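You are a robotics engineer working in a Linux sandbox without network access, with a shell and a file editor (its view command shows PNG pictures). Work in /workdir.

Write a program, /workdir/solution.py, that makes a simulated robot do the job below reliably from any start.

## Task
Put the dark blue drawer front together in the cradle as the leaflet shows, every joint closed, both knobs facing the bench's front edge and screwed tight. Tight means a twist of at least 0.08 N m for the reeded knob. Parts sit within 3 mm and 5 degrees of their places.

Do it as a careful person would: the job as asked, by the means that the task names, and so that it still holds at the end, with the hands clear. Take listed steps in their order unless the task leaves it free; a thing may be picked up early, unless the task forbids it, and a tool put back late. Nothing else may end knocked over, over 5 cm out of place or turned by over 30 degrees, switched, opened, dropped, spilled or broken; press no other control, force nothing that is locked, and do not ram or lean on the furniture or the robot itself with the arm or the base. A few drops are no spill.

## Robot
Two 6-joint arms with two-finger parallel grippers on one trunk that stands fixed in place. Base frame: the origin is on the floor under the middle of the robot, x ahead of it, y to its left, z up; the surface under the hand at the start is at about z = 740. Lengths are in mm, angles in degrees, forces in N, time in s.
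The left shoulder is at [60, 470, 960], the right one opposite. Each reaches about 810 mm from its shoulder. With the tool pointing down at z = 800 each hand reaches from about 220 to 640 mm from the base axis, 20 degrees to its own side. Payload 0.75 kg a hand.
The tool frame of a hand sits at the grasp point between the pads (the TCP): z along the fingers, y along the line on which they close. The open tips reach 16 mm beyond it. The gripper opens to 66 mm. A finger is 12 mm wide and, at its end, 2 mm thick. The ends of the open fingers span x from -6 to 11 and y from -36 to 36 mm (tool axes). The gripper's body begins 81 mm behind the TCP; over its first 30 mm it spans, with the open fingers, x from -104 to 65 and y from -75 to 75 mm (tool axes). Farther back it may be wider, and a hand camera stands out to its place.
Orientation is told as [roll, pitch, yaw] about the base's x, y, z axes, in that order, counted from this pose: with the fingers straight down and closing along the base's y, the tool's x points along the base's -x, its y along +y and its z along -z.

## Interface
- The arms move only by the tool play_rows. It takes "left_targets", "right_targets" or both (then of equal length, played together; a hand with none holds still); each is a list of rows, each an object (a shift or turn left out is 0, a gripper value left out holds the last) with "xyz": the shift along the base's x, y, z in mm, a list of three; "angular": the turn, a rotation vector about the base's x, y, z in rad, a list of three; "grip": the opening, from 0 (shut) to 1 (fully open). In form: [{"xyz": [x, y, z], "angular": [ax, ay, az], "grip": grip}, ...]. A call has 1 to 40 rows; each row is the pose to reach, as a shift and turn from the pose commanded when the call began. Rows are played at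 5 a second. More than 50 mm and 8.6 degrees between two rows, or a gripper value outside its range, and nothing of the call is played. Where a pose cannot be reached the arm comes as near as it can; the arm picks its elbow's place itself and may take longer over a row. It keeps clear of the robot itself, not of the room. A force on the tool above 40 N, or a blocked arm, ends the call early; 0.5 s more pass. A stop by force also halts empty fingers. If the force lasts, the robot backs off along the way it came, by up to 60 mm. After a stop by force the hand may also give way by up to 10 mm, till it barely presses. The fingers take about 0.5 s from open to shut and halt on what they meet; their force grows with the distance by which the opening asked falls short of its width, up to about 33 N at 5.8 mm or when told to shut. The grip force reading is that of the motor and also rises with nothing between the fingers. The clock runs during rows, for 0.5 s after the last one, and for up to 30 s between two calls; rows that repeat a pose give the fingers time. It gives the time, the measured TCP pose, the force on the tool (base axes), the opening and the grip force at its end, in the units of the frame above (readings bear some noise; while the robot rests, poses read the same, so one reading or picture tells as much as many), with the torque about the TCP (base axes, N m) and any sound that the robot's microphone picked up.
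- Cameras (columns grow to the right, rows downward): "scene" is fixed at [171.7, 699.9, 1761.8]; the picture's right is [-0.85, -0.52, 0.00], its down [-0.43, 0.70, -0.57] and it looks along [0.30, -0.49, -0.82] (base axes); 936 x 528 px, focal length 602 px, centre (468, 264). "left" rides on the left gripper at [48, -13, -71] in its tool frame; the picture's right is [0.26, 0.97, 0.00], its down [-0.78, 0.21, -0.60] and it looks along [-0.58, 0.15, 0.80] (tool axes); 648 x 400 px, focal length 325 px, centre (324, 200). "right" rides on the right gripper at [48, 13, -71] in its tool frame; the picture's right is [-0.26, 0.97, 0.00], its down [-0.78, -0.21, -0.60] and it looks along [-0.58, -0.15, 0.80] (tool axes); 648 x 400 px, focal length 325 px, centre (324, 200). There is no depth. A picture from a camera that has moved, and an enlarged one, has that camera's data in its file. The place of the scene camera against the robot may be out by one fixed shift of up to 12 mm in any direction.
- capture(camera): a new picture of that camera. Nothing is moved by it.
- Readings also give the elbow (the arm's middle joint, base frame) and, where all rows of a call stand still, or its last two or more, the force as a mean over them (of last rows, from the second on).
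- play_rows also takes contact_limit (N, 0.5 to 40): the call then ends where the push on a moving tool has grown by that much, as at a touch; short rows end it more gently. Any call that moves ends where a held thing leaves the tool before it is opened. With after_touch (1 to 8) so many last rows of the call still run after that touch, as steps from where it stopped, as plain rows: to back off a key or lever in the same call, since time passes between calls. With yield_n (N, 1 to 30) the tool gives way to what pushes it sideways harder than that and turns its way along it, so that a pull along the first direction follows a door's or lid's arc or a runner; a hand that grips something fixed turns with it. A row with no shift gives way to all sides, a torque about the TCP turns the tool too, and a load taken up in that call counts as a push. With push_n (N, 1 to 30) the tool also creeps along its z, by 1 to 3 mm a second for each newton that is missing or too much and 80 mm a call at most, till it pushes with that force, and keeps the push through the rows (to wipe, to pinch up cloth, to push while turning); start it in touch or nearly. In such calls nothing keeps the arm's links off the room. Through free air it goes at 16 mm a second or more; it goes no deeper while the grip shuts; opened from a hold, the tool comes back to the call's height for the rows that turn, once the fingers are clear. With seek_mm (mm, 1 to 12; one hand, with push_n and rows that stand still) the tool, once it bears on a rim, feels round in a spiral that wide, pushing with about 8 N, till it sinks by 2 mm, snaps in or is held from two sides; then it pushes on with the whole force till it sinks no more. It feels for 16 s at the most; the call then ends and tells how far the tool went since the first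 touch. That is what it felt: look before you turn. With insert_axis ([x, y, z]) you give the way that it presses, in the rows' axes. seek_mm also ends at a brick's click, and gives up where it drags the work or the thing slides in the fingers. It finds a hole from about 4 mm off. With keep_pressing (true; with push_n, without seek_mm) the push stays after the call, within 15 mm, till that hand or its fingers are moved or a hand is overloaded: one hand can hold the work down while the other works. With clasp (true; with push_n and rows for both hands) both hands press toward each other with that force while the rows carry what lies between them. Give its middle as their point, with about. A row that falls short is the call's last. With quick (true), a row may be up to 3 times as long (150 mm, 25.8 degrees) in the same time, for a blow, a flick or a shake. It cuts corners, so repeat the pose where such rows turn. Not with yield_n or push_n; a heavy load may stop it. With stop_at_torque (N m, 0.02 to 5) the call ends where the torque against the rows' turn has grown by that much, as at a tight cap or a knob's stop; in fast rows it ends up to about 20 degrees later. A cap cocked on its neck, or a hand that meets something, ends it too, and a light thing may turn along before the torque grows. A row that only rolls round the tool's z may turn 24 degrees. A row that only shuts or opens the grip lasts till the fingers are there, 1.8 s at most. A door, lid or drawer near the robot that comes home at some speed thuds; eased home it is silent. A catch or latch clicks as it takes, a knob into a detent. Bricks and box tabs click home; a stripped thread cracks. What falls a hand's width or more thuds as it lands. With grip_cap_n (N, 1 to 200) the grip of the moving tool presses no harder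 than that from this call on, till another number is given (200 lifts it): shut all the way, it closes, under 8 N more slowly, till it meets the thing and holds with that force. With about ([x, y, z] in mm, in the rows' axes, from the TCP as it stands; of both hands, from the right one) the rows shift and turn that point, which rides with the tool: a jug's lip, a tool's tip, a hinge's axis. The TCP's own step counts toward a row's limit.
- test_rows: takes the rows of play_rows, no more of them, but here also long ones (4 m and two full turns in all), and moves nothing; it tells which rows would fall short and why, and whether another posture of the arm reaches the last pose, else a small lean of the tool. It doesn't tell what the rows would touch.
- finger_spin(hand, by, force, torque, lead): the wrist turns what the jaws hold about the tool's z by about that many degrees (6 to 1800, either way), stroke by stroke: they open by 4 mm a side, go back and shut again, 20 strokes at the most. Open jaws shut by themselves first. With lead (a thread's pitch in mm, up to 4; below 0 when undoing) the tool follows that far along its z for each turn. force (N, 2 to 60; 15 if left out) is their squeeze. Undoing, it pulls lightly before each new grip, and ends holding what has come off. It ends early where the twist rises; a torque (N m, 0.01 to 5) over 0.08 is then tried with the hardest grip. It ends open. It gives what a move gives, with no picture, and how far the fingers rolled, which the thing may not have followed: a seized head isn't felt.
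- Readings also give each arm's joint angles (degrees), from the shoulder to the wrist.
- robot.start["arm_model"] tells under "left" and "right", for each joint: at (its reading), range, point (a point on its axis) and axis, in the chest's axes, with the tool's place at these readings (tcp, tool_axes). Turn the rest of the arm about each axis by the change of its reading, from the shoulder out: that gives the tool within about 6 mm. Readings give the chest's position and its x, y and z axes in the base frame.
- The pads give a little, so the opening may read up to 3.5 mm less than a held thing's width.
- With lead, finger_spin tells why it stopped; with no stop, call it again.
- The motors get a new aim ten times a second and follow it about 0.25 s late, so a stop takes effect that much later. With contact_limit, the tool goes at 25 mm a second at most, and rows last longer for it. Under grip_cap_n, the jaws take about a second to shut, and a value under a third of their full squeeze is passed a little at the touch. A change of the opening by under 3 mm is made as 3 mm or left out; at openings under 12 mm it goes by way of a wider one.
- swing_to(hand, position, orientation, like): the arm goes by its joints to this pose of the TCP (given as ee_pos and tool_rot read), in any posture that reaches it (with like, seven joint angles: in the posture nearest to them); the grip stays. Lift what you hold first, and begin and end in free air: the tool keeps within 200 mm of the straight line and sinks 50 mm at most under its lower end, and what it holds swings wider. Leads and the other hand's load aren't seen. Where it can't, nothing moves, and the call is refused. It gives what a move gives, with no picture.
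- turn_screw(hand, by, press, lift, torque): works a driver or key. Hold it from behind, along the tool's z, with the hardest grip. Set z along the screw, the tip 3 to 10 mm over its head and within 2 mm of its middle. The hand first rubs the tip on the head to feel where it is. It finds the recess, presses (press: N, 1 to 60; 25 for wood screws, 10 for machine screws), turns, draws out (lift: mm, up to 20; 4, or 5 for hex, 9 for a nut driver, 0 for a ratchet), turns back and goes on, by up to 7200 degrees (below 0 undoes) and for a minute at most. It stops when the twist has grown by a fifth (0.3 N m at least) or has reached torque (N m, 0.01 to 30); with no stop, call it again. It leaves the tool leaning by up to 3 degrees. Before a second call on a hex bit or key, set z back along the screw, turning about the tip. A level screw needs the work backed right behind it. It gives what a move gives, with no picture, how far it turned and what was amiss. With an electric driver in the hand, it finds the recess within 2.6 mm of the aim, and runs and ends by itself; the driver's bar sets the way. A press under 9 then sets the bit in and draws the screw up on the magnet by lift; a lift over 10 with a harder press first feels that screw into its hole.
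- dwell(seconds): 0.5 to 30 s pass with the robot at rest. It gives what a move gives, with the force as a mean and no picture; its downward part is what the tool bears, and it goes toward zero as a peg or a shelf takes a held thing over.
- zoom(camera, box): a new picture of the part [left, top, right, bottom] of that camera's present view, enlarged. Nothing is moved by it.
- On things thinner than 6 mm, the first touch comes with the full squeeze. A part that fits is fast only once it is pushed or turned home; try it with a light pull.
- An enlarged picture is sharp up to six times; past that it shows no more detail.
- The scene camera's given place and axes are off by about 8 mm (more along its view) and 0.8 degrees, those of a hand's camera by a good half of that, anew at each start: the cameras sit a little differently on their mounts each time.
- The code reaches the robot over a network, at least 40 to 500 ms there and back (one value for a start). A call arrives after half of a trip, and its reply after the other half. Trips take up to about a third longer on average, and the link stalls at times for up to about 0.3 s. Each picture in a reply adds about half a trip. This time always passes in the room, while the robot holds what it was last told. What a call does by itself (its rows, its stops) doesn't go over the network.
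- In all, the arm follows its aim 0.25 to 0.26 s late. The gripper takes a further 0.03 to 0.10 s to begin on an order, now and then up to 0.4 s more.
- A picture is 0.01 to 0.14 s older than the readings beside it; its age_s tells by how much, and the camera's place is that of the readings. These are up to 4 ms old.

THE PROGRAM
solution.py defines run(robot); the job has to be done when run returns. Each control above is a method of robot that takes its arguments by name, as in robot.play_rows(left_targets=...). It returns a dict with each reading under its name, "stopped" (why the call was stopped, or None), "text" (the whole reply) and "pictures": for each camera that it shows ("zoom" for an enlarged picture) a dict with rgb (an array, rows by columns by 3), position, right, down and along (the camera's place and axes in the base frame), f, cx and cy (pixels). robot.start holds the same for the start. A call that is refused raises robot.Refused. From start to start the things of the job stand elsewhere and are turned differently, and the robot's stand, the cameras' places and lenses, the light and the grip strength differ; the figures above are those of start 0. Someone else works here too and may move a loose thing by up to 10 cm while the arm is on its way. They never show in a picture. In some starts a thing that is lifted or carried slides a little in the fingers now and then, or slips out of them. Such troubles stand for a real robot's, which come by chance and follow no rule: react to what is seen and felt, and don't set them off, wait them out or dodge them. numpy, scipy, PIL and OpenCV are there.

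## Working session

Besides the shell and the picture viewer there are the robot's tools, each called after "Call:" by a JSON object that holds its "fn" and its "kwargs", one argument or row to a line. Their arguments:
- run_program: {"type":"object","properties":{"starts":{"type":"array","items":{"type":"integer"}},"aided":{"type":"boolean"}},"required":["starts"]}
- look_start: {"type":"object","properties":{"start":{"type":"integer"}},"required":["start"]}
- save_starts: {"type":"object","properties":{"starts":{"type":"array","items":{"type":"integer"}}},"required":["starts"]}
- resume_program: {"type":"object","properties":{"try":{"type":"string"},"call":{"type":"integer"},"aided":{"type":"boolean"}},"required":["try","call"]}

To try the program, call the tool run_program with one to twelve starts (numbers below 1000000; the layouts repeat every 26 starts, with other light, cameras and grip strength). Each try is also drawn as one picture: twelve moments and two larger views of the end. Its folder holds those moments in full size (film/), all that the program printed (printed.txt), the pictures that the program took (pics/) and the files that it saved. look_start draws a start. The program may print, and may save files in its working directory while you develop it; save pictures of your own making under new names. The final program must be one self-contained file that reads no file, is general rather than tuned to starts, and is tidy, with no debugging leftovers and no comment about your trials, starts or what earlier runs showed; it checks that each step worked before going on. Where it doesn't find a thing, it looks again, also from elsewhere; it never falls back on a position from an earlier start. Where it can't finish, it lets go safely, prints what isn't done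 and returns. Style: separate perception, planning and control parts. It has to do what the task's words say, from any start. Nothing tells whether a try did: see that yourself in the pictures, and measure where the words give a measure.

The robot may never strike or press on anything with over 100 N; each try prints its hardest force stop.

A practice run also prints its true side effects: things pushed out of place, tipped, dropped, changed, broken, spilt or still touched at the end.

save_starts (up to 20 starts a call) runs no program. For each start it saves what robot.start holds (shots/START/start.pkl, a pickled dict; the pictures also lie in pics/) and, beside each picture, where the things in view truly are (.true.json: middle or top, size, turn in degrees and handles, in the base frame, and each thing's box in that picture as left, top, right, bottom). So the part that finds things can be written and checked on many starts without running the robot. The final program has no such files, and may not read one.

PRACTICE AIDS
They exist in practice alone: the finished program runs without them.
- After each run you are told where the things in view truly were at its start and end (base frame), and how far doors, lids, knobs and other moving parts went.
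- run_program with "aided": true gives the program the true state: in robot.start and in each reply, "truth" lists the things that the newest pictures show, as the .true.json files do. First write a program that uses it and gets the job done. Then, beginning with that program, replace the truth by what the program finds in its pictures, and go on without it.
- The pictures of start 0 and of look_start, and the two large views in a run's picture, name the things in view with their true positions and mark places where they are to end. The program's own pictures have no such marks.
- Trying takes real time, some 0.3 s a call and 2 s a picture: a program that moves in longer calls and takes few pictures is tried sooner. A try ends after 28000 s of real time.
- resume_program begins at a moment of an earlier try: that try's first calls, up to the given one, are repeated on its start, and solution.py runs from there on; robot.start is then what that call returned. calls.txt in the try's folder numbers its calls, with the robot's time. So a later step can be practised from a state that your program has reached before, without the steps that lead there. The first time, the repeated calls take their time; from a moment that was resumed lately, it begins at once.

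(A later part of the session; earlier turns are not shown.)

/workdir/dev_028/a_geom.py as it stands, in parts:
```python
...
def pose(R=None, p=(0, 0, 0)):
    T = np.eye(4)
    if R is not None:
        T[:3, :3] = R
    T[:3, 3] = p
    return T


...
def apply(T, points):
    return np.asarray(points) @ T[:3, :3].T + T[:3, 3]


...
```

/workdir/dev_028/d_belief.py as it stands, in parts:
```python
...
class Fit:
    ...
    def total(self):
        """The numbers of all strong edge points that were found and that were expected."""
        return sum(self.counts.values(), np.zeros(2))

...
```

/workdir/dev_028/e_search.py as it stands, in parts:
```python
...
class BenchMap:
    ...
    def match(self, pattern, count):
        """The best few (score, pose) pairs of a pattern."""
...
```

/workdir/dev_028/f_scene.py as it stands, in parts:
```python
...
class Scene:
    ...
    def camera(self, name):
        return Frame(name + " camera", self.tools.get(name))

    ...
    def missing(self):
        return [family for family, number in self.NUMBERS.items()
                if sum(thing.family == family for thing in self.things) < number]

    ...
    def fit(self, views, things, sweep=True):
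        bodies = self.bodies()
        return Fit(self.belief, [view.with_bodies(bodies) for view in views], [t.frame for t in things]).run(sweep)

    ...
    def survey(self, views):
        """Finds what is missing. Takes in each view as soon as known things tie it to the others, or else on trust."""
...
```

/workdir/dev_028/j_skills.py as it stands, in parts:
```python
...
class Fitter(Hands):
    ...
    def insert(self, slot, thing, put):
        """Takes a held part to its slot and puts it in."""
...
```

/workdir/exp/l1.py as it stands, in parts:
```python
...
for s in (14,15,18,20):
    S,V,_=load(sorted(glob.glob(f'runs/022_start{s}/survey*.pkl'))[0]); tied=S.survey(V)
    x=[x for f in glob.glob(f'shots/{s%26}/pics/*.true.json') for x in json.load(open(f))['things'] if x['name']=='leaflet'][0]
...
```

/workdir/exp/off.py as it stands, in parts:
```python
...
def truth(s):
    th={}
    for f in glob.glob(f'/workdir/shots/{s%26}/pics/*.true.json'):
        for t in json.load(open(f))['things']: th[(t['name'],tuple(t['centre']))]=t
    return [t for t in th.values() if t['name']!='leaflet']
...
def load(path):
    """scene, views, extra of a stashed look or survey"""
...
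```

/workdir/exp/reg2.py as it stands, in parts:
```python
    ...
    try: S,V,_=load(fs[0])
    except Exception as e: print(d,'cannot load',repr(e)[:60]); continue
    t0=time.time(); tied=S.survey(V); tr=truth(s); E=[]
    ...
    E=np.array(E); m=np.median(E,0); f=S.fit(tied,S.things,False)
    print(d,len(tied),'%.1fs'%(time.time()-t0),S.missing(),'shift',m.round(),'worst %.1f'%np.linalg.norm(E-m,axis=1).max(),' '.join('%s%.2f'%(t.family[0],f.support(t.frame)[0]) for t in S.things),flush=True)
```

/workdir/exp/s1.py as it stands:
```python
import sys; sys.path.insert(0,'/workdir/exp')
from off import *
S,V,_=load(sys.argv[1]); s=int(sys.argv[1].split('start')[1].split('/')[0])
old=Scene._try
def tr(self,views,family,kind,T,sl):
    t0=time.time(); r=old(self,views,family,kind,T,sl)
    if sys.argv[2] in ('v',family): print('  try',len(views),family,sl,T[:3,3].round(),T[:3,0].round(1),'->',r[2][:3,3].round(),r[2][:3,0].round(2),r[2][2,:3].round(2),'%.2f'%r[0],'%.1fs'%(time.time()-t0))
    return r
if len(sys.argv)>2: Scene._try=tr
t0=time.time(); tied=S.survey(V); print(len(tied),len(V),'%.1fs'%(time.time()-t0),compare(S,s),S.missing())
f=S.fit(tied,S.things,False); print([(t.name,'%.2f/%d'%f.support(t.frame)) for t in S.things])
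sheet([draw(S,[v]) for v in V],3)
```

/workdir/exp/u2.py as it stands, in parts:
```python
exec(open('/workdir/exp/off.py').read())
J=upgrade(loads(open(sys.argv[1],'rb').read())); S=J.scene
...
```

```bash
cd /workdir && python3 exp/s1.py runs/028_start52/survey0011.pkl v 2>&1 | cut -c1-220 | awk 'NR<=40 || /^[0-9\[]/' | head -60
```

```text
  try 1 rail 0 [372. 144. 762.] [1. 0. 0.] -> [372. 144. 763.] [ 1.    0.03 -0.  ] [-0. -0.  1.] 0.88 0.0s
  try 1 rail 0 [372. 117. 762.] [1. 0. 0.] -> [373. 117. 762.] [ 1.    0.03 -0.  ] [-0. -0.  1.] 0.78 0.0s
  try 1 rail 0 [375.  84. 762.] [1. 0. 0.] -> [375.  84. 762.] [ 1.    0.03 -0.  ] [-0. -0.  1.] 0.68 0.0s
  try 1 rail 0 [291. 144. 750.] [ 0.  0. -1.] -> [291. 142. 750.] [-0.  0. -1.] [-1.  0. -0.] 0.92 0.0s
  try 1 rail 0 [291. 102. 750.] [ 0.  0. -1.] -> [291. 102. 750.] [ 0.01  0.   -1.  ] [-1.    0.    0.01] 0.70 0.0s
  try 1 rail 0 [294.  63. 750.] [ 0.  0. -1.] -> [294.  59. 750.] [-0. -0. -1.] [-1. -0. -0.] 0.61 0.0s
  try 1 rail 0 [372. 144. 762.] [1. 0. 0.] -> [372. 144. 763.] [ 1.    0.03 -0.  ] [-0. -0.  1.] 0.88 0.0s
  try 1 rail 0 [372. 117. 762.] [1. 0. 0.] -> [373. 117. 762.] [ 1.    0.03 -0.  ] [-0. -0.  1.] 0.78 0.0s
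  try 1 rail 0 [375.  87. 762.] [1. 0. 0.] -> [374.  87. 762.] [ 1.    0.03 -0.  ] [-0. -0.  1.] 0.74 0.0s
  try 1 panel 0 [ 369. -288.  750.] [ 0. -0. -1.] -> [ 370. -291.  749.] [-0.05  0.08 -1.  ] [-1.    0.04 -0.09] 0.82 0.0s
  try 1 panel 0 [ 369. -288.  750.] [ 0. -0. -1.] -> [ 370. -289.  752.] [-0.17  0.06 -0.98] [-0.98 -0.16  0.06] 0.76 0.0s
  try 1 panel 0 [540.  33. 750.] [ 0.  0. -1.] -> [543.  32. 750.] [-0.07  0.07 -1.  ] [-1.    0.06 -0.07] 0.78 0.0s
  try 1 panel 0 [540.  33. 750.] [ 0.  0. -1.] -> [541.  33. 751.] [-0.04 -0.07 -1.  ] [-1.   -0.04  0.07] 0.50 0.0s
  try 1 panel 0 [540.  33. 750.] [ 0.  0. -1.] -> [543.  32. 750.] [-0.07  0.07 -1.  ] [-1.    0.06 -0.07] 0.78 0.0s
  try 1 panel 0 [540.  33. 750.] [ 0.  0. -1.] -> [541.  33. 751.] [-0.04 -0.07 -1.  ] [-1.   -0.04  0.07] 0.50 0.0s
  try 1 upright 0 [678. 480. 762.] [ 0.9 -0.5  0. ] -> [681. 478. 763.] [ 0.87 -0.48 -0.  ] [-0.  1.  0.] 0.39 0.0s
  try 1 upright 0 [681. 474. 750.] [ 0.  0. -1.] -> [682. 476. 750.] [ 0. -0. -1.] [-1. -0. -0.] 0.48 0.0s
  try 1 cradle 0 [432. 132. 740.] [1.  0.1 0. ] -> [445. 132. 740.] [ 1.  0. -0.] [-0.  0.  1.] 0.76 0.0s
  try 1 cradle 0 [ 489. -303.  740.] [1. 0. 0.] -> [ 491. -302.  740.] [ 1.    0.05 -0.  ] [-0.  0.  1.] 0.21 0.0s
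  try 1 cradle 0 [ 342. -303.  740.] [1. 0. 0.] -> [ 340. -305.  740.] [ 1.   -0.03 -0.  ] [-0.  0.  1.] 0.14 0.0s
  try 1 knob 0 [438. -96. 740.] [ 0.  0. -1.] -> [435. -94. 740.] [ 0. -0. -1.] [-1. -0.  0.] 0.62 0.0s
  try 1 knob 0 [ 327. -126.  740.] [ 0.  0. -1.] -> [ 325. -127.  740.] [ 0.  0. -1.] [-1.  0.  0.] 0.25 0.0s
  try 1 knob 0 [ 324. -183.  740.] [ 0.  0. -1.] -> [ 324. -184.  740.] [-0.  0. -1.] [-1.  0. -0.] 0.33 0.0s
  try 1 knob 0 [ 327. -126.  740.] [ 0.  0. -1.] -> [ 325. -127.  740.] [ 0.  0. -1.] [-1.  0.  0.] 0.25 0.0s
  try 1 knob 0 [ 324. -183.  740.] [ 0.  0. -1.] -> [ 324. -184.  740.] [-0.  0. -1.] [-1.  0. -0.] 0.33 0.0s
  try 1 knob 0 [ 468. -180.  740.] [ 0.  0. -1.] -> [ 465. -181.  740.] [ 0.  0. -1.] [-1.  0.  0.] 0.25 0.0s
  try 7 upright 0 [309. 366. 750.] [ 0. -0. -1.] -> [310. 361. 750.] [-0. -0. -1.] [-1. -0.  0.] 0.70 0.1s
  try 7 upright 0 [399. 402. 750.] [ 0. -0. -1.] -> [400. 400. 750.] [ 0. -0. -1.] [-1.  0.  0.] 0.69 0.1s
  try 7 upright 0 [480. 366. 750.] [ 0. -0. -1.] -> [485. 363. 749.] [-0. -0. -1.] [-1. -0.  0.] 0.00 0.1s
  try 7 upright 0 [300. 360. 762.] [1.  0.1 0. ] -> [297. 356. 762.] [ 1.    0.05 -0.01] [-0.01  1.    0.01] 0.38 0.1s
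  try 7 upright 0 [696. 483. 762.] [ 0.9 -0.5  0. ] -> [702. 482. 763.] [ 0.88 -0.47 -0.01] [-0.01  1.    0.  ] 0.23 0.1s
  try 7 upright 0 [381. 393. 762.] [1.  0.1 0. ] -> [388. 400. 763.] [0.99 0.12 0.01] [ 0.01  1.   -0.  ] 0.37 0.1s
  try 7 upright 0 [399. 402. 750.] [ 0. -0. -1.] -> [400. 400. 750.] [ 0. -0. -1.] [-1.    0.    0.01] 0.69 0.1s
  try 7 upright 0 [480. 366. 750.] [ 0. -0. -1.] -> [485. 363. 749.] [-0. -0. -1.] [-1. -0.  0.] 0.00 0.1s
  try 7 upright 0 [483. 411. 750.] [ 0. -0. -1.] -> [484. 412. 749.] [ 0. -0. -1.] [-1.  0.  0.] 0.51 0.1s
  try 7 upright 0 [696. 483. 762.] [ 0.9 -0.5  0. ] -> [702. 482. 763.] [ 0.88 -0.47 -0.01] [-0.01  1.    0.  ] 0.23 0.1s
  try 7 upright 0 [381. 393. 762.] [1.  0.1 0. ] -> [388. 400. 763.] [0.99 0.12 0.01] [ 0.01  1.   -0.  ] 0.37 0.1s
  try 7 upright 0 [456. 360. 762.] [1. 0. 0.] -> [460. 359. 763.] [ 1.    0.02 -0.  ] [-0.  1. -0.] 0.00 0.1s
  try 7 upright 0 [480. 366. 750.] [ 0. -0. -1.] -> [485. 363. 749.] [-0. -0. -1.] [-1. -0.  0.] 0.00 0.1s
  try 7 upright 0 [483. 411. 750.] [ 0. -0. -1.] -> [484. 412. 749.] [ 0. -0. -1.] [-1.  0.  0.] 0.51 0.1s
8 8 24.4s ra/ra[-3 23 -1] ra/ra[-3 24  1] pa/pa[ 0 21 -1] pa/pa[-2 25  0] cradle [470.9 113.6] 0.2 kn/kn[-1 23  0] up/st[ -2 -18   1] up/mu[ -2 -18   0] kn/kn[ -2 -18   0] up/st[ -2 -18  -1] []
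[('rail 12', '0.90/240'), ('rail 16', '0.89/219'), ('panel 21', '1.00/136'), ('panel 24', '0.99/82'), ('cradle 30', '0.79/367'), ('knob 34', '0.90/29'), ('upright 44', '0.87/121'), ('upright 51', '0.83/86'), ('knob 67', 
```

View /tmp/a.png

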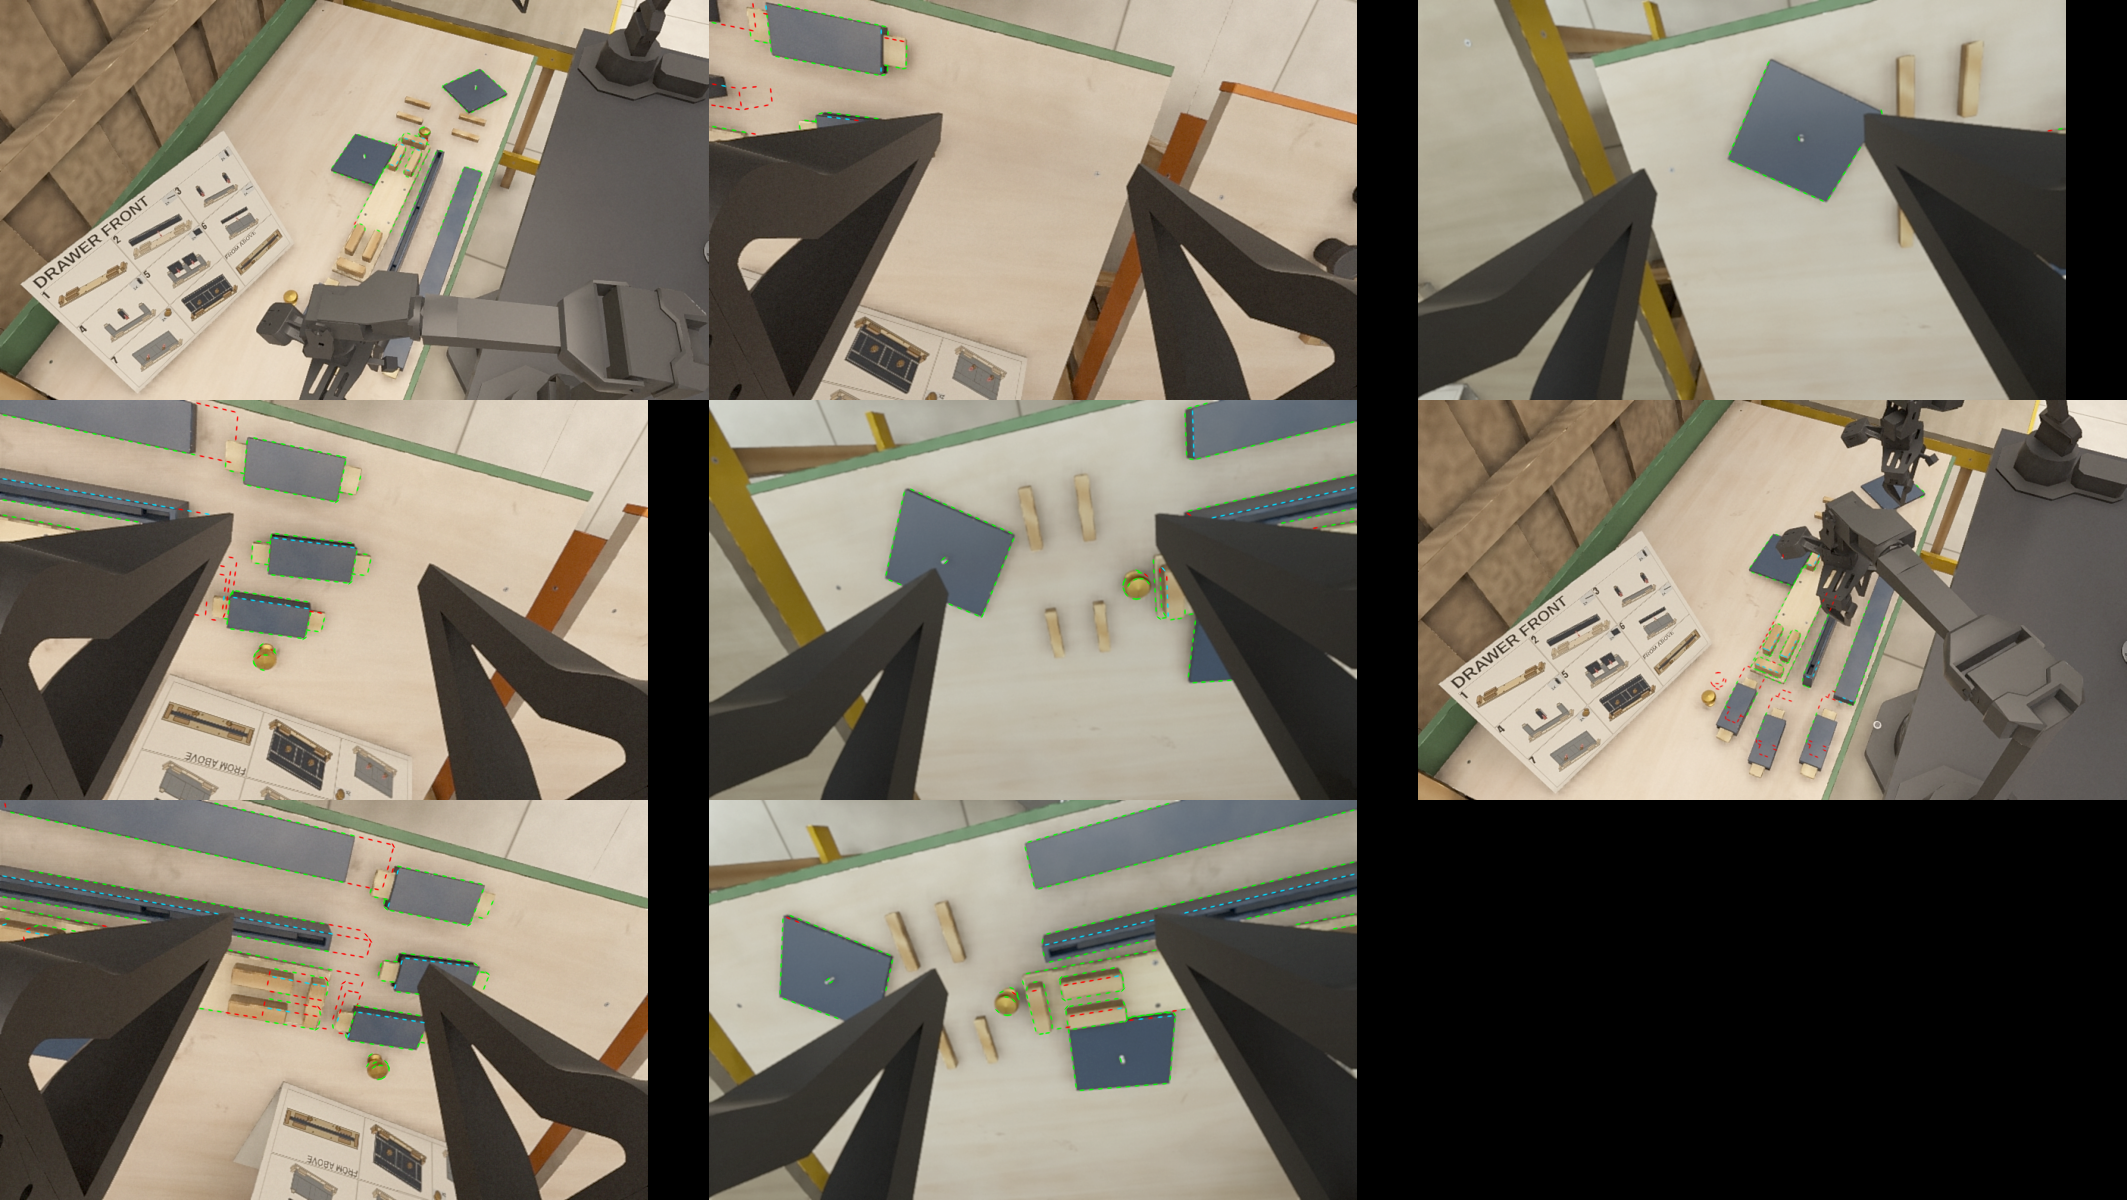

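```bash
cd /workdir && cat > exp/reg3.py <<'EOF'
"""first surveys of all runs: errors against the truth, and each view's support"""
import sys; sys.path.insert(0,'/workdir/exp')
from off import *
for d in sys.argv[1:]:
    fs=sorted(glob.glob(d+'/survey*.pkl'))
    if not fs: continue
    s=int(d.split('start')[1].split('/')[0])
    try: S,V,_=load(fs[0])
    except Exception as e: print(d,'cannot load',repr(e)[:60]); continue
    if S.things: continue
    t0=time.time(); tied=S.survey(V); dt=time.time()-t0; tr=truth(s); E=[]
    for t in S.things:
        T=S.pose(t); c=apply(T,(t.kind.probes.min(0)+t.kind.probes.max(0))/2)
        if t.family!='cradle': E.append(c-min(tr,key=lambda x:np.linalg.norm(x['centre']-c))['centre'])
    E=np.array(E); m=np.median(E,0)
    sup=[S.fit([v],S.things,False).total() for v in V]
    print(d[5:],len(tied),'%.0fs'%dt,S.missing(),'shift',m.round(),'worst %.1f'%np.linalg.norm(E-m,axis=1).max(),' '.join('%s%.2f/%d'%(v.camera.name[0],a/max(b,1),b) for v,(a,b) in zip(V,sup)),flush=True)
EOF
ls -d runs/0*_start* | wc -l; D=($(ls -d runs/02[2-8]_start* runs/020_start* 2>/dev/null)); echo ${#D[@]}; (python3 exp/reg3.py ${D[@]:0:$((${#D[@]}/2))} > /tmp/r1.txt & python3 exp/reg3.py ${D[@]:$((${#D[@]}/2))} > /tmp/r2.txt; wait); cat /tmp/r1.txt /tmp/r2.txt
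```

```text
96
52
runs/020_start0 cannot load KeyError(2)
runs/020_start1 cannot load KeyError(2)
runs/020_start11 cannot load KeyError(2)
runs/020_start12 cannot load KeyError(2)
runs/020_start17 cannot load KeyError(2)
runs/020_start2 cannot load KeyError(2)
runs/020_start3 cannot load KeyError(2)
runs/020_start4 cannot load KeyError(2)
runs/020_start5 cannot load KeyError(2)
runs/020_start6 cannot load KeyError(2)
runs/020_start7 cannot load KeyError(2)
runs/020_start8 cannot load KeyError(2)
runs/022_start14 cannot load KeyError(2)
runs/022_start15 cannot load KeyError(2)
runs/022_start16 cannot load KeyError(2)
runs/022_start17 cannot load KeyError(2)
runs/022_start18 cannot load KeyError(2)
runs/022_start19 cannot load KeyError(2)
runs/022_start20 cannot load KeyError(2)
runs/022_start21 cannot load KeyError(2)
runs/022_start22 cannot load KeyError(2)
runs/022_start23 cannot load KeyError(2)
runs/022_start24 cannot load KeyError(2)
runs/022_start25 cannot load KeyError(2)
026_start32 8 10s [] shift [ 5. -5.  0.] worst 4.8 s0.94/234 l0.92/109 r0.97/64 l0.97/171 r0.96/140 s0.93/136 l0.94/237 r0.97/218
026_start33 8 7s [] shift [-3.  1.  0.] worst 2.6 s0.98/278 l0.86/93 r1.00/11 l0.89/171 r0.98/94 s0.98/121 l0.96/228 r0.97/178
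026_start35 8 6s [] shift [ 4. -2.  0.] worst 3.0 s0.96/241 l0.94/93 r0.94/47 l0.95/223 r0.98/166 s0.96/190 l0.99/324 r0.97/232
026_start36 8 7s [] shift [1. 2. 0.] worst 5.8 s0.98/128 l0.88/75 r1.00/51 l0.95/174 r0.97/172 s0.94/143 l0.93/258 r1.00/260
026_start37 8 4s [] shift [ 1.  3. -0.] worst 6.7 s0.94/132 l0.93/45 r1.00/46 l0.93/153 r0.98/111 s0.95/131 l0.98/226 r0.99/226
026_start39 8 7s [] shift [-0.  3.  0.] worst 4.3 s0.97/91 l0.86/96 r0.98/62 l0.96/156 r0.96/150 s0.95/186 l0.97/219 r0.94/271
026_start41 8 9s [] shift [-2. -1.  1.] worst 2.5 s0.93/206 l0.88/90 r1.00/65 l0.95/171 r0.97/143 s0.96/311 l0.96/293 r0.98/303
026_start43 8 9s [] shift [-1.  6.  0.] worst 4.8 s0.96/189 l0.94/101 r1.00/59 l0.95/171 r0.98/122 s0.94/204 l0.97/231 r0.96/193
026_start48 8 6s [] shift [1. 2. 0.] worst 2.9 s0.96/322 l0.96/104 r0.99/87 l0.96/221 r0.95/145 s0.92/181 l0.98/337 r0.99/251
026_start49 8 9s [] shift [ 0. -0.  0.] worst 4.4 s0.98/280 l0.88/76 r0.97/64 l0.94/153 r0.96/150 s0.97/170 l0.95/265 r0.98/259
026_start50 8 9s [] shift [1. 3. 0.] worst 4.1 s0.92/52 l0.92/75 r1.00/92 l0.95/172 r1.00/214 s0.94/161 l0.94/251 r0.97/280
026_start51 8 9s [] shift [ 1. -0.  0.] worst 2.9 s0.94/105 l0.91/35 r0.98/47 l0.95/132 r0.98/133 s0.95/212 l0.95/179 r0.97/237
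028_start52 8 25s [] shift [-2. 21.  0.] worst 39.4 s0.98/149 l0.76/71 r0.97/35 l0.86/177 r0.98/144 s0.72/206 l0.79/312 r0.98/287
028_start53 8 4s [] shift [5. 0. 0.] worst 5.4 s0.91/310 l0.96/46 r0.96/55 l0.95/141 r0.96/170 s0.91/284 l0.94/230 r0.97/264
028_start54 8 11s [] shift [ 4. -5. -0.] worst 2.7 s0.89/81 l0.95/81 r0.95/66 l0.96/138 r0.94/136 s0.96/271 l0.97/229 r0.97/316
028_start55 8 6s [] shift [ 1. -0.  0.] worst 2.1 s0.95/176 l0.95/74 r0.96/52 l0.95/175 r0.99/138 s0.96/121 l0.98/211 r1.00/254
028_start56 8 7s [] shift [-2. -1.  0.] worst 3.2 s0.94/116 l0.98/106 r0.93/56 l0.95/212 r0.95/128 s0.96/208 l0.99/240 r0.94/231
028_start57 8 11s [] shift [ 4. -1.  0.] worst 4.7 s0.95/43 l0.91/105 r0.88/25 l0.96/180 r0.96/126 s0.93/198 l0.98/314 r0.99/267
028_start58 8 11s [] shift [ 9. -2. -0.] worst 2.5 s0.92/191 l0.81/101 r0.96/28 l0.93/165 r0.98/123 s0.94/219 l0.91/218 r0.97/216
028_start60 8 8s [] shift [-3.  4.  0.] worst 2.1 s0.97/167 l0.91/54 r0.92/48 l0.97/174 r0.97/128 s0.95/165 l0.98/310 r1.00/227
028_start62 8 14s [] shift [1. 4. 0.] worst 7.1 s0.95/167 l0.91/101 r0.95/38 l0.94/187 r0.95/169 s0.93/147 l0.94/293 r0.98/289
028_start65 8 7s [] shift [-1.  4.  0.] worst 3.0 s0.94/112 l0.91/56 r0.97/73 l0.98/130 r0.94/181 s0.95/169 l0.95/222 r0.97/267
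028_start75 8 11s [] shift [-0. -0.  0.] worst 6.9 s0.94/127 l0.91/95 r0.95/65 l0.94/175 r0.97/144 s0.98/124 l0.95/284 r0.98/253
028_start76 8 12s [] shift [ 0.  7. -0.] worst 6.2 s0.94/34 l0.88/116 r0.96/50 l0.95/216 r0.97/151 s0.95/217 l0.96/301 r0.97/245
```

```bash
cd /workdir && cat > exp/w1.py <<'EOF'
import re,glob,sys
for f in sorted(glob.glob('/workdir/runs/02[68]_start*/log.txt')):
    bad=[]; n=0
    for l in open(f):
        m=re.match(r'\[(\d+) \d+\]     look (\w+) \d+ d\S+ (.*)',l)
        if not m: continue
        p=[tuple(map(int,x)) for x in re.findall(r'(\d+)/(\d+)',m.group(3))]
        if len(p)<2: continue
        n+=1; r=p[0]
        if r[1]>120 and r[0]<0.72*r[1]: bad.append('%s:%s%.2f'%(m.group(1),m.group(2)[0],r[0]/r[1]))
    print(f.split('/')[-2],n,len(bad),' '.join(bad[:22]))
EOF
python3 exp/w1.py
```

```text
026_start32 315 10 207:u0.63 213:u0.56 216:u0.60 223:u0.59 684:k0.31 1359:r0.72 1389:r0.71 1429:r0.64 1670:r0.71 1692:r0.70
026_start33 136 1 196:u0.47
026_start35 165 3 173:u0.49 177:u0.52 194:u0.64
026_start36 59 3 88:u0.46 110:u0.63 117:u0.61
026_start37 148 1 192:u0.69
026_start39 162 26 187:u0.67 193:u0.69 197:u0.67 201:u0.72 205:u0.71 208:u0.71 212:u0.67 217:u0.70 220:u0.68 229:u0.70 232:u0.68 235:u0.67 240:u0.71 277:u0.42 280:u0.46 286:u0.61 463:r0.71 643:k0.56 645:k0.56 649:k0.55 658:k0.70 664:k0.58
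026_start41 148 2 197:u0.12 215:u0.65
026_start43 175 12 82:u0.61 188:u0.69 191:u0.70 205:u0.66 383:r0.70 389:r0.70 393:r0.70 491:r0.67 496:r0.71 517:r0.67 552:k0.57 557:k0.60
026_start48 149 0 
026_start49 394 6 269:u0.59 652:k0.64 674:r0.70 1953:r0.64 1957:r0.64 1981:r0.71
026_start50 376 3 177:u0.71 187:u0.59 421:k0.68
026_start51 171 2 137:u0.72 144:u0.72
028_start52 179 15 13:u0.61 33:u0.64 35:u0.69 90:u0.66 98:u0.42 102:u0.59 105:u0.66 108:u0.67 114:u0.70 117:u0.67 120:u0.71 125:u0.58 182:u0.48 345:u0.63 537:r0.64
028_start53 195 0 
028_start54 211 2 449:p0.70 748:r0.61
028_start55 152 0 
028_start56 138 0 
028_start57 166 1 289:p0.72
028_start58 178 3 234:u0.72 269:u0.57 275:u0.70
028_start60 171 3 272:u0.65 315:p0.60 319:p0.71
028_start62 149 0 
028_start65 76 0 
028_start75 146 3 225:u0.67 439:r0.67 442:r0.66
028_start76 146 1 195:u0.66
```

```bash
cd /workdir && awk -F'[][ ]' '$2>=403 && $2<=636' runs/028_start53/log.txt | grep -v settle | cut -c1-200 | awk 'NR<=110'
```

```text
[403 562]     look rail 7 d0.8/0.5 108/126 80/84   ERR [ 0.7 -1.2  0.6]
[403 562]   held w20 at[ -0.  -4. -14.] z[-0.   0.3  1. ] x[ 0.   1.  -0.3] width 19.4
[403 562] INSERT top rail left cost 0.0 q [ 39.  35.  52.  11.  83. 128.]
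[405 566]     look rail 7 d0.1/0.1 35/35 36/36   ERR [ 0.7 -1.3  0.2]
[410 576]     look rail 7 d2.0/0.6 107/114 78/81   ERR [0.4 0.8 0.5]
[410 576]     lift 29.3..31.3 aside 2.3 [-1.1  1.7 30.3] rot [-0.3  0.5 -0.1] lean 0.0 F [-3.  3. -0.]
[415 579]     look rail 7 d1.6/0.6 102/124 75/77   ERR [-0.3  1.5 -0.3]
[415 579]     lift 22.3..22.8 aside 1.6 [ 0.2  1.3 22.5] rot [-0.  -0.5  0.2] lean 0.0 F [ 5. -4. -5.]
[420 582]     look rail 7 d0.7/0.2 100/121 74/77   ERR [-0.4  2.4  0.6]
[420 582]     lift 20.6..22.1 aside 1.6 [-0.5  1.2 21.4] rot [ 0.2  0.2 -0.1] lean -0.1 F [-4.  2. -1.]
[425 585]     look rail 7 d0.6/0.2 100/109 75/77   ERR [0.  3.6 0.4]
[425 585]     lift 22.5..23.8 aside 0.7 [ 0.3  0.4 23.1] rot [-0.2  0.2  0.1] lean -0.3 F [ 14. -11.  -0.]
[425 585]   STEP top rail 20.0 [0. 0. 0.]
[426 587]     lift 16.2..16.9 aside 1.1 [ 0.6  0.4 16.6] rot [-0.1 -0.1  0.1] lean -0.3 F [ 5. -4.  5.]
[428 587]     look rail 7 d0.6/1.5 79/101 60/62   ERR [0.3 4.2 0.8]
[428 587]     lift 12.3..21.0 aside 2.2 [ 0.8  1.1 16.6] rot [1.4 0.  0.2] lean -0.4 F [ 5. -4.  5.]
[434 592]     look rail 7 d0.7/0.6 99/123 76/76   ERR [0.3 3.3 0.7]
[434 592]     lift 25.9..27.0 aside 2.9 [-1.   0.2 26.5] rot [ 0.2  0.1 -0.6] lean -0.1 F [-16.  11.  -5.]
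[438 594]     look rail 7 d0.7/0.3 100/123 79/79   ERR [0.3 4.1 0.7]
[438 594]     lift 18.2..20.8 aside 1.4 [ 0.4  1.  19.5] rot [0.4 0.  0.1] lean -0.4 F [ 7. -5.  5.]
[442 596]     look rail 7 d0.2/0.1 103/122 75/77   ERR [ 0.1  4.7 -0.2]
[442 596]     lift 22.1..23.1 aside 0.6 [-0.   0.6 22.6] rot [-0.2 -0.   0.1] lean -0.3 F [ 18. -14.   2.]
[442 596]   STEP top rail 20.0 [0. 0. 0.]
[443 598]     lift 18.6..20.4 aside 1.5 [ 0.3 -1.  19.5] rot [-0.3 -0.4 -0.2] lean -0.3 F [-1.  0.  3.]
[444 599]     lift 10.4..17.6 aside 3.6 [ 0.1  3.1 14. ] rot [ 1.1 -0.2 -0.2] lean -0.3 F [-2.  3.  2.]
[446 599]     look rail 7 d0.2/1.1 73/92 42/42   ERR [ 0.2  4.5 -0.6]
[446 599]     lift 6.0..20.5 aside 4.6 [ 1.3  3.3 13.2] rot [ 2.3  0.3 -0.3] lean -0.8 F [-2.  3.  2.]
[448 599]     look rail 7 d0.3/0.2 72/79 42/42   ERR [ 0.7  4.8 -0.6]
[451 606]     look rail 7 d0.2/0.5 139/163 60/61   ERR [ 1.1  5.4 -2. ]
[455 608]     look rail 7 d0.5/0.2 216/227 92/93   ERR [ 1.   8.8 -1.4]
[455 608]     lift 23.6..25.1 aside 3.9 [-1.4  3.6 24.4] rot [ 0.2 -1.1  0.1] lean 0.1 F [ 18. -14.   0.]
[461 613]     look rail 7 d0.2/0.2 210/231 91/92   ERR [ 1.5  8.4 -2. ]
[461 613]     lift 24.2..25.4 aside 1.0 [ 0.  -0.7 24.8] rot [ 0.2 -0.2 -0.2] lean 0.1 F [-9.  8. -7.]
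[461 613]   STEP top rail 20.0 [0. 0. 0.]
[462 614]     lift 15.4..15.9 aside 0.4 [ 0.2  0.1 15.7] rot [ 0.1 -0.2  0. ] lean 0.1 F [ 4. -3.  4.]
[464 614]     look rail 7 d0.0/1.1 165/187 56/60   ERR [ 1.7  7.3 -1.7]
[464 614]     lift 11.3..18.8 aside 1.4 [ 0.7  0.2 15. ] rot [ 1.2 -0.2 -0.1] lean -0.1 F [ 4. -3.  4.]
[469 618]     look rail 7 d0.3/0.3 206/231 93/93   ERR [ 1.8  8.7 -1.1]
[469 618]     lift 23.2..26.1 aside 0.9 [ 1.1  0.6 24.6] rot [ 0.4 -0.6 -0.1] lean 0.2 F [-6.  6. -2.]
[474 621]     look rail 7 d0.1/0.1 203/217 91/92   ERR [ 1.4  7.8 -2.1]
[474 621]     lift 21.9..23.4 aside 1.2 [ 1.6  0.7 22.6] rot [-0.2 -0.2  0.3] lean 0.2 F [ 17. -14.   1.]
[479 624]     look rail 7 d0.1/0.2 202/214 92/92   ERR [ 1.   7.3 -1.3]
[479 624]     lift 23.2..23.7 aside 0.8 [ 2.1  0.2 23.4] rot [-0.1 -0.4  0. ] lean 0.2 F [-8.  6. -3.]
[479 624]   STEP top rail 20.0 [1.6 0.  0. ]
[480 626]     lift 16.5..17.7 aside 2.0 [ 1.9 -0.5 17.1] rot [-0.2  0.1 -0. ] lean 0.2 F [ 2. -2.  4.]
[481 627]     lift 11.9..15.1 aside 3.2 [ 1.9  1.7 13.5] rot [ 0.5  0.1 -0.2] lean 0.2 F [ 5. -4.  8.]
[483 627]     look rail 7 d0.1/1.2 154/166 54/58   ERR [ 1.5  8.1 -1.4]
[483 627]     lift 8.0..18.8 aside 5.4 [ 2.3  2.  13.4] rot [ 1.7  0.3 -0.8] lean -0.0 F [ 5. -4.  8.]
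[487 629]     look rail 7 d0.1/0.7 198/218 90/91   ERR [ 1.4  8.4 -1.1]
[487 629]     lift 19.1..24.2 aside 2.0 [-2.5  0.3 21.6] rot [ 0.8 -0.1  0.3] lean 0.2 F [ 14. -10.  -1.]
[494 634]     look rail 7 d0.0/0.1 201/224 89/90   ERR [ 1.4  7.9 -1.3]
[494 634]     lift 24.4..26.5 aside 1.4 [-1.3 -1.2 25.5] rot [-0.3  0.  -0. ] lean 0.2 F [-16.  11.  -6.]
[499 637]     look rail 7 d0.1/0.1 198/223 91/91   ERR [ 1.6  7.4 -1.3]
[499 637]     lift 21.9..23.0 aside 0.9 [-1.2  0.3 22.4] rot [ 0.2 -0.1  0.2] lean 0.2 F [-14.  11.  -6.]
[499 637]   STEP top rail 20.0 [-1.6 -0.   0. ]
[500 639]     lift 18.4..18.6 aside 1.4 [-0.9 -0.  18.5] rot [-0.  -0.2  0.2] lean 0.2 F [ 4. -3.  5.]
[501 640]     lift 10.9..16.4 aside 3.3 [-1.1  2.4 13.7] rot [ 0.9 -0.1 -0.2] lean 0.2 F [ 3. -3.  6.]
[503 640]     look rail 7 d0.1/0.9 161/180 51/55 51/55   ERR [ 1.7  7.2 -1.5]
[503 640]     lift 7.7..18.8 aside 3.9 [ 0.7  3.  13.2] rot [ 1.7  0.5 -0.2] lean -0.5 F [ 3. -3.  6.]
[507 642]     look rail 7 d0.4/0.2 201/225 89/90   ERR [ 1.1  7.5 -1.8]
[507 642]     lift 23.5..24.3 aside 2.0 [-1.9 -1.6 23.9] rot [ 0.1 -0.8 -0.1] lean 0.2 F [ 12. -10.  -1.]
[511 644]     look rail 7 d0.2/0.2 201/227 88/89   ERR [ 1.   8.1 -1.9]
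[511 644]     lift 24.8..25.0 aside 0.5 [ 0.  -2.  24.9] rot [ 0.  -0.3  0. ] lean 0.3 F [-16.  12.  -6.]
[511 644]   STEP top rail 20.0 [ 0.  -1.6  0. ]
[512 646]     lift 17.9..18.5 aside 3.1 [ 0.7 -2.5 18.2] rot [-0.1 -0.5 -0.3] lean 0.3 F [ 4. -4.  5.]
[513 647]     lift 11.4..16.5 aside 1.4 [ 0.4 -0.1 13.9] rot [ 0.8 -0.2 -0.3] lean 0.3 F [-6.  3.  3.]
[515 647]     look rail 7 d0.1/0.8 157/183 51/55 52/55   ERR [ 1.4  7.3 -1.3]
[515 647]     lift 8.1..18.8 aside 4.4 [ 1.9  0.1 13.5] rot [ 1.7  0.1 -0.8] lean -0.2 F [-6.  3.  3.]
[519 650]     look rail 7 d0.2/0.2 202/225 90/91   ERR [ 1.2  7.7 -1.7]
[519 650]     lift 22.4..23.7 aside 1.4 [-1.   1.6 23.1] rot [ 0.2 -0.5  0.2] lean 0.4 F [ 17. -12.   0.]
[524 653]     look rail 7 d0.2/0.1 209/229 88/89   ERR [ 1.   7.5 -1.3]
[524 653]     lift 24.3..24.6 aside 1.4 [ 0.8  1.4 24.5] rot [-0.  -0.3  0.1] lean 0.4 F [ 3. -2.  2.]
[531 658]     look rail 7 d0.3/0.2 207/227 89/90   ERR [ 1.3  7.2 -1.1]
[531 658]     lift 22.7..24.6 aside 0.7 [-0.1  2.  23.6] rot [ 0.3 -0.2  0.1] lean 0.5 F [-0.  1. -3.]
[531 658]   STEP top rail 20.0 [0.  1.6 0. ]
[532 659]     lift 18.1..19.5 aside 1.4 [-0.2  1.4 18.8] rot [-0.2 -0.2  0.1] lean 0.5 F [ 4. -4.  5.]
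[533 660]     lift 10.0..15.7 aside 6.0 [ 0.2  5.4 12.9] rot [ 0.9 -0.2 -0.4] lean 0.5 F [-0. -0.  3.]
[535 660]     look rail 7 d0.4/1.4 155/182 50/51   ERR [ 1.7  6.9 -1.1]
[535 660]     lift 4.2..19.2 aside 8.0 [ 2.3  5.7 11.7] rot [ 2.4  0.4 -0.7] lean -0.2 F [-0. -0.  3.]
[540 664]     look rail 7 d0.1/0.2 205/226 87/88   ERR [ 0.7  6.8 -1.5]
[540 664]     lift 23.0..23.6 aside 3.3 [ 0.5 -0.3 23.3] rot [-0.1 -0.5  0.3] lean 0.3 F [ 4. -2.  4.]
[543 665]     look rail 7 d0.6/0.1 202/217 84/85   ERR [ 1.6  6.6 -1.6]
[543 665]     lift 24.3..26.0 aside 1.0 [ 3.5  0.5 25.2] rot [-0.2 -0.4 -0.1] lean 0.3 F [-16.  10.  -6.]
[543 665]   STEP top rail 20.0 [3. 0. 0.]
[544 667]     lift 17.0..17.3 aside 3.6 [ 3.1 -0.7 17.1] rot [-0.1 -0.2 -0.1] lean 0.3 F [ 4. -2.  6.]
[546 667]     look rail 7 d0.1/0.6 201/213 83/85   ERR [ 1.9  7.4 -0.9]
[546 667]     lift 14.9..18.9 aside 3.8 [ 2.3 -0.7 16.9] rot [ 0.6 -0.3 -0.4] lean 0.5 F [ 4. -2.  6.]
[551 670]     look rail 7 d0.1/0.5 204/225 84/86   ERR [ 1.2  6.9 -1.2]
[551 670]     lift 23.8..27.3 aside 1.1 [-3.2  0.7 25.6] rot [0.6 0.  0.1] lean 0.4 F [-15.  10.  -5.]
[554 672]     look rail 7 d0.0/0.1 200/223 86/87   ERR [ 1.2  6.6 -1.3]
[554 672]     lift 24.0..25.0 aside 0.7 [-3.2 -0.5 24.5] rot [-0.1  0.1  0. ] lean 0.4 F [10. -8.  2.]
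[554 672]   STEP top rail 20.0 [-3. -0.  0.]
[555 673]     lift 18.2..20.4 aside 2.3 [-1.6 -1.2 19.3] rot [-0.3 -0.6  0.2] lean 0.4 F [ 7. -3. 10.]
[556 674]     lift 18.1..20.3 aside 2.6 [-1.9 -1.2 19.2] rot [-0.3 -0.6 -0.1] lean 0.4 F [ 3. -2. 11.]
[558 674]     look rail 7 d0.0/0.3 199/219 87/87   ERR [ 1.4  7.1 -1.6]
[558 674]     lift 19.0..19.3 aside 2.5 [-2.1 -1.1 19.1] rot [-0.  -0.6 -0.1] lean 0.5 F [ 3. -2. 11.]
[558 674]     lift 19.0..19.3 aside 2.5 [-2.1 -1.1 19.1] rot [-0.  -0.6 -0.1] lean 0.5 F [ 3. -2. 11.]
[558 674]     lift 19.0..19.3 aside 2.5 [-2.1 -1.1 19.1] rot [-0.  -0.6 -0.1] lean 0.5 F [ 3. -2. 11.]
[559 676] SETBACK Setback("the top rail won't go in") ['deliver', 'insert', 'fit', 'enter']
[560 677] checkpoint
[560 677] INSERT top rail left cost 0.1 q [ 35.  34.  58.  24.  75. 121.]
[562 678]     look rail 7 d0.0/0.0 22/30 33/33   ERR [ 1.7  6.5 -0.7]
[568 699]     look rail 7 d2.3/0.1 72/80 57/72 55/72   ERR [0.4 4.2 0.3]
[568 699]     lift 29.0..31.0 aside 2.3 [-1. -2. 30.] rot [ 0.3 -0.  -0.1] lean 0.5 F [-4.  2. -1.]
[572 701]     look rail 7 d4.1/2.0 69/81 55/71 70/70   ERR [-0.7  0.7 -0.5]
[572 701]     lift 21.7..22.8 aside 4.1 [-0.8 -3.5 22.2] rot [-0.1  2.1 -0.1] lean 0.5 F [ 2. -2. -2.]
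[576 704]     look rail 7 d0.6/0.4 72/97 75/75   ERR [-0.8  0.9 -0.9]
[576 704]     lift 21.1..24.7 aside 1.1 [-0.3  0.7 22.9] rot [ 0.6  0.  -0.1] lean 0.6 F [ 15. -10.  -1.]
[576 704]   STEP top rail 20.0 [0. 0. 0.]
[577 705]     lift 17.0..17.4 aside 1.6 [ 0.8 -0.2 17.2] rot [-0.1 -0.3  0.2] lean 0.6 F [ 3. -2.  5.]
```

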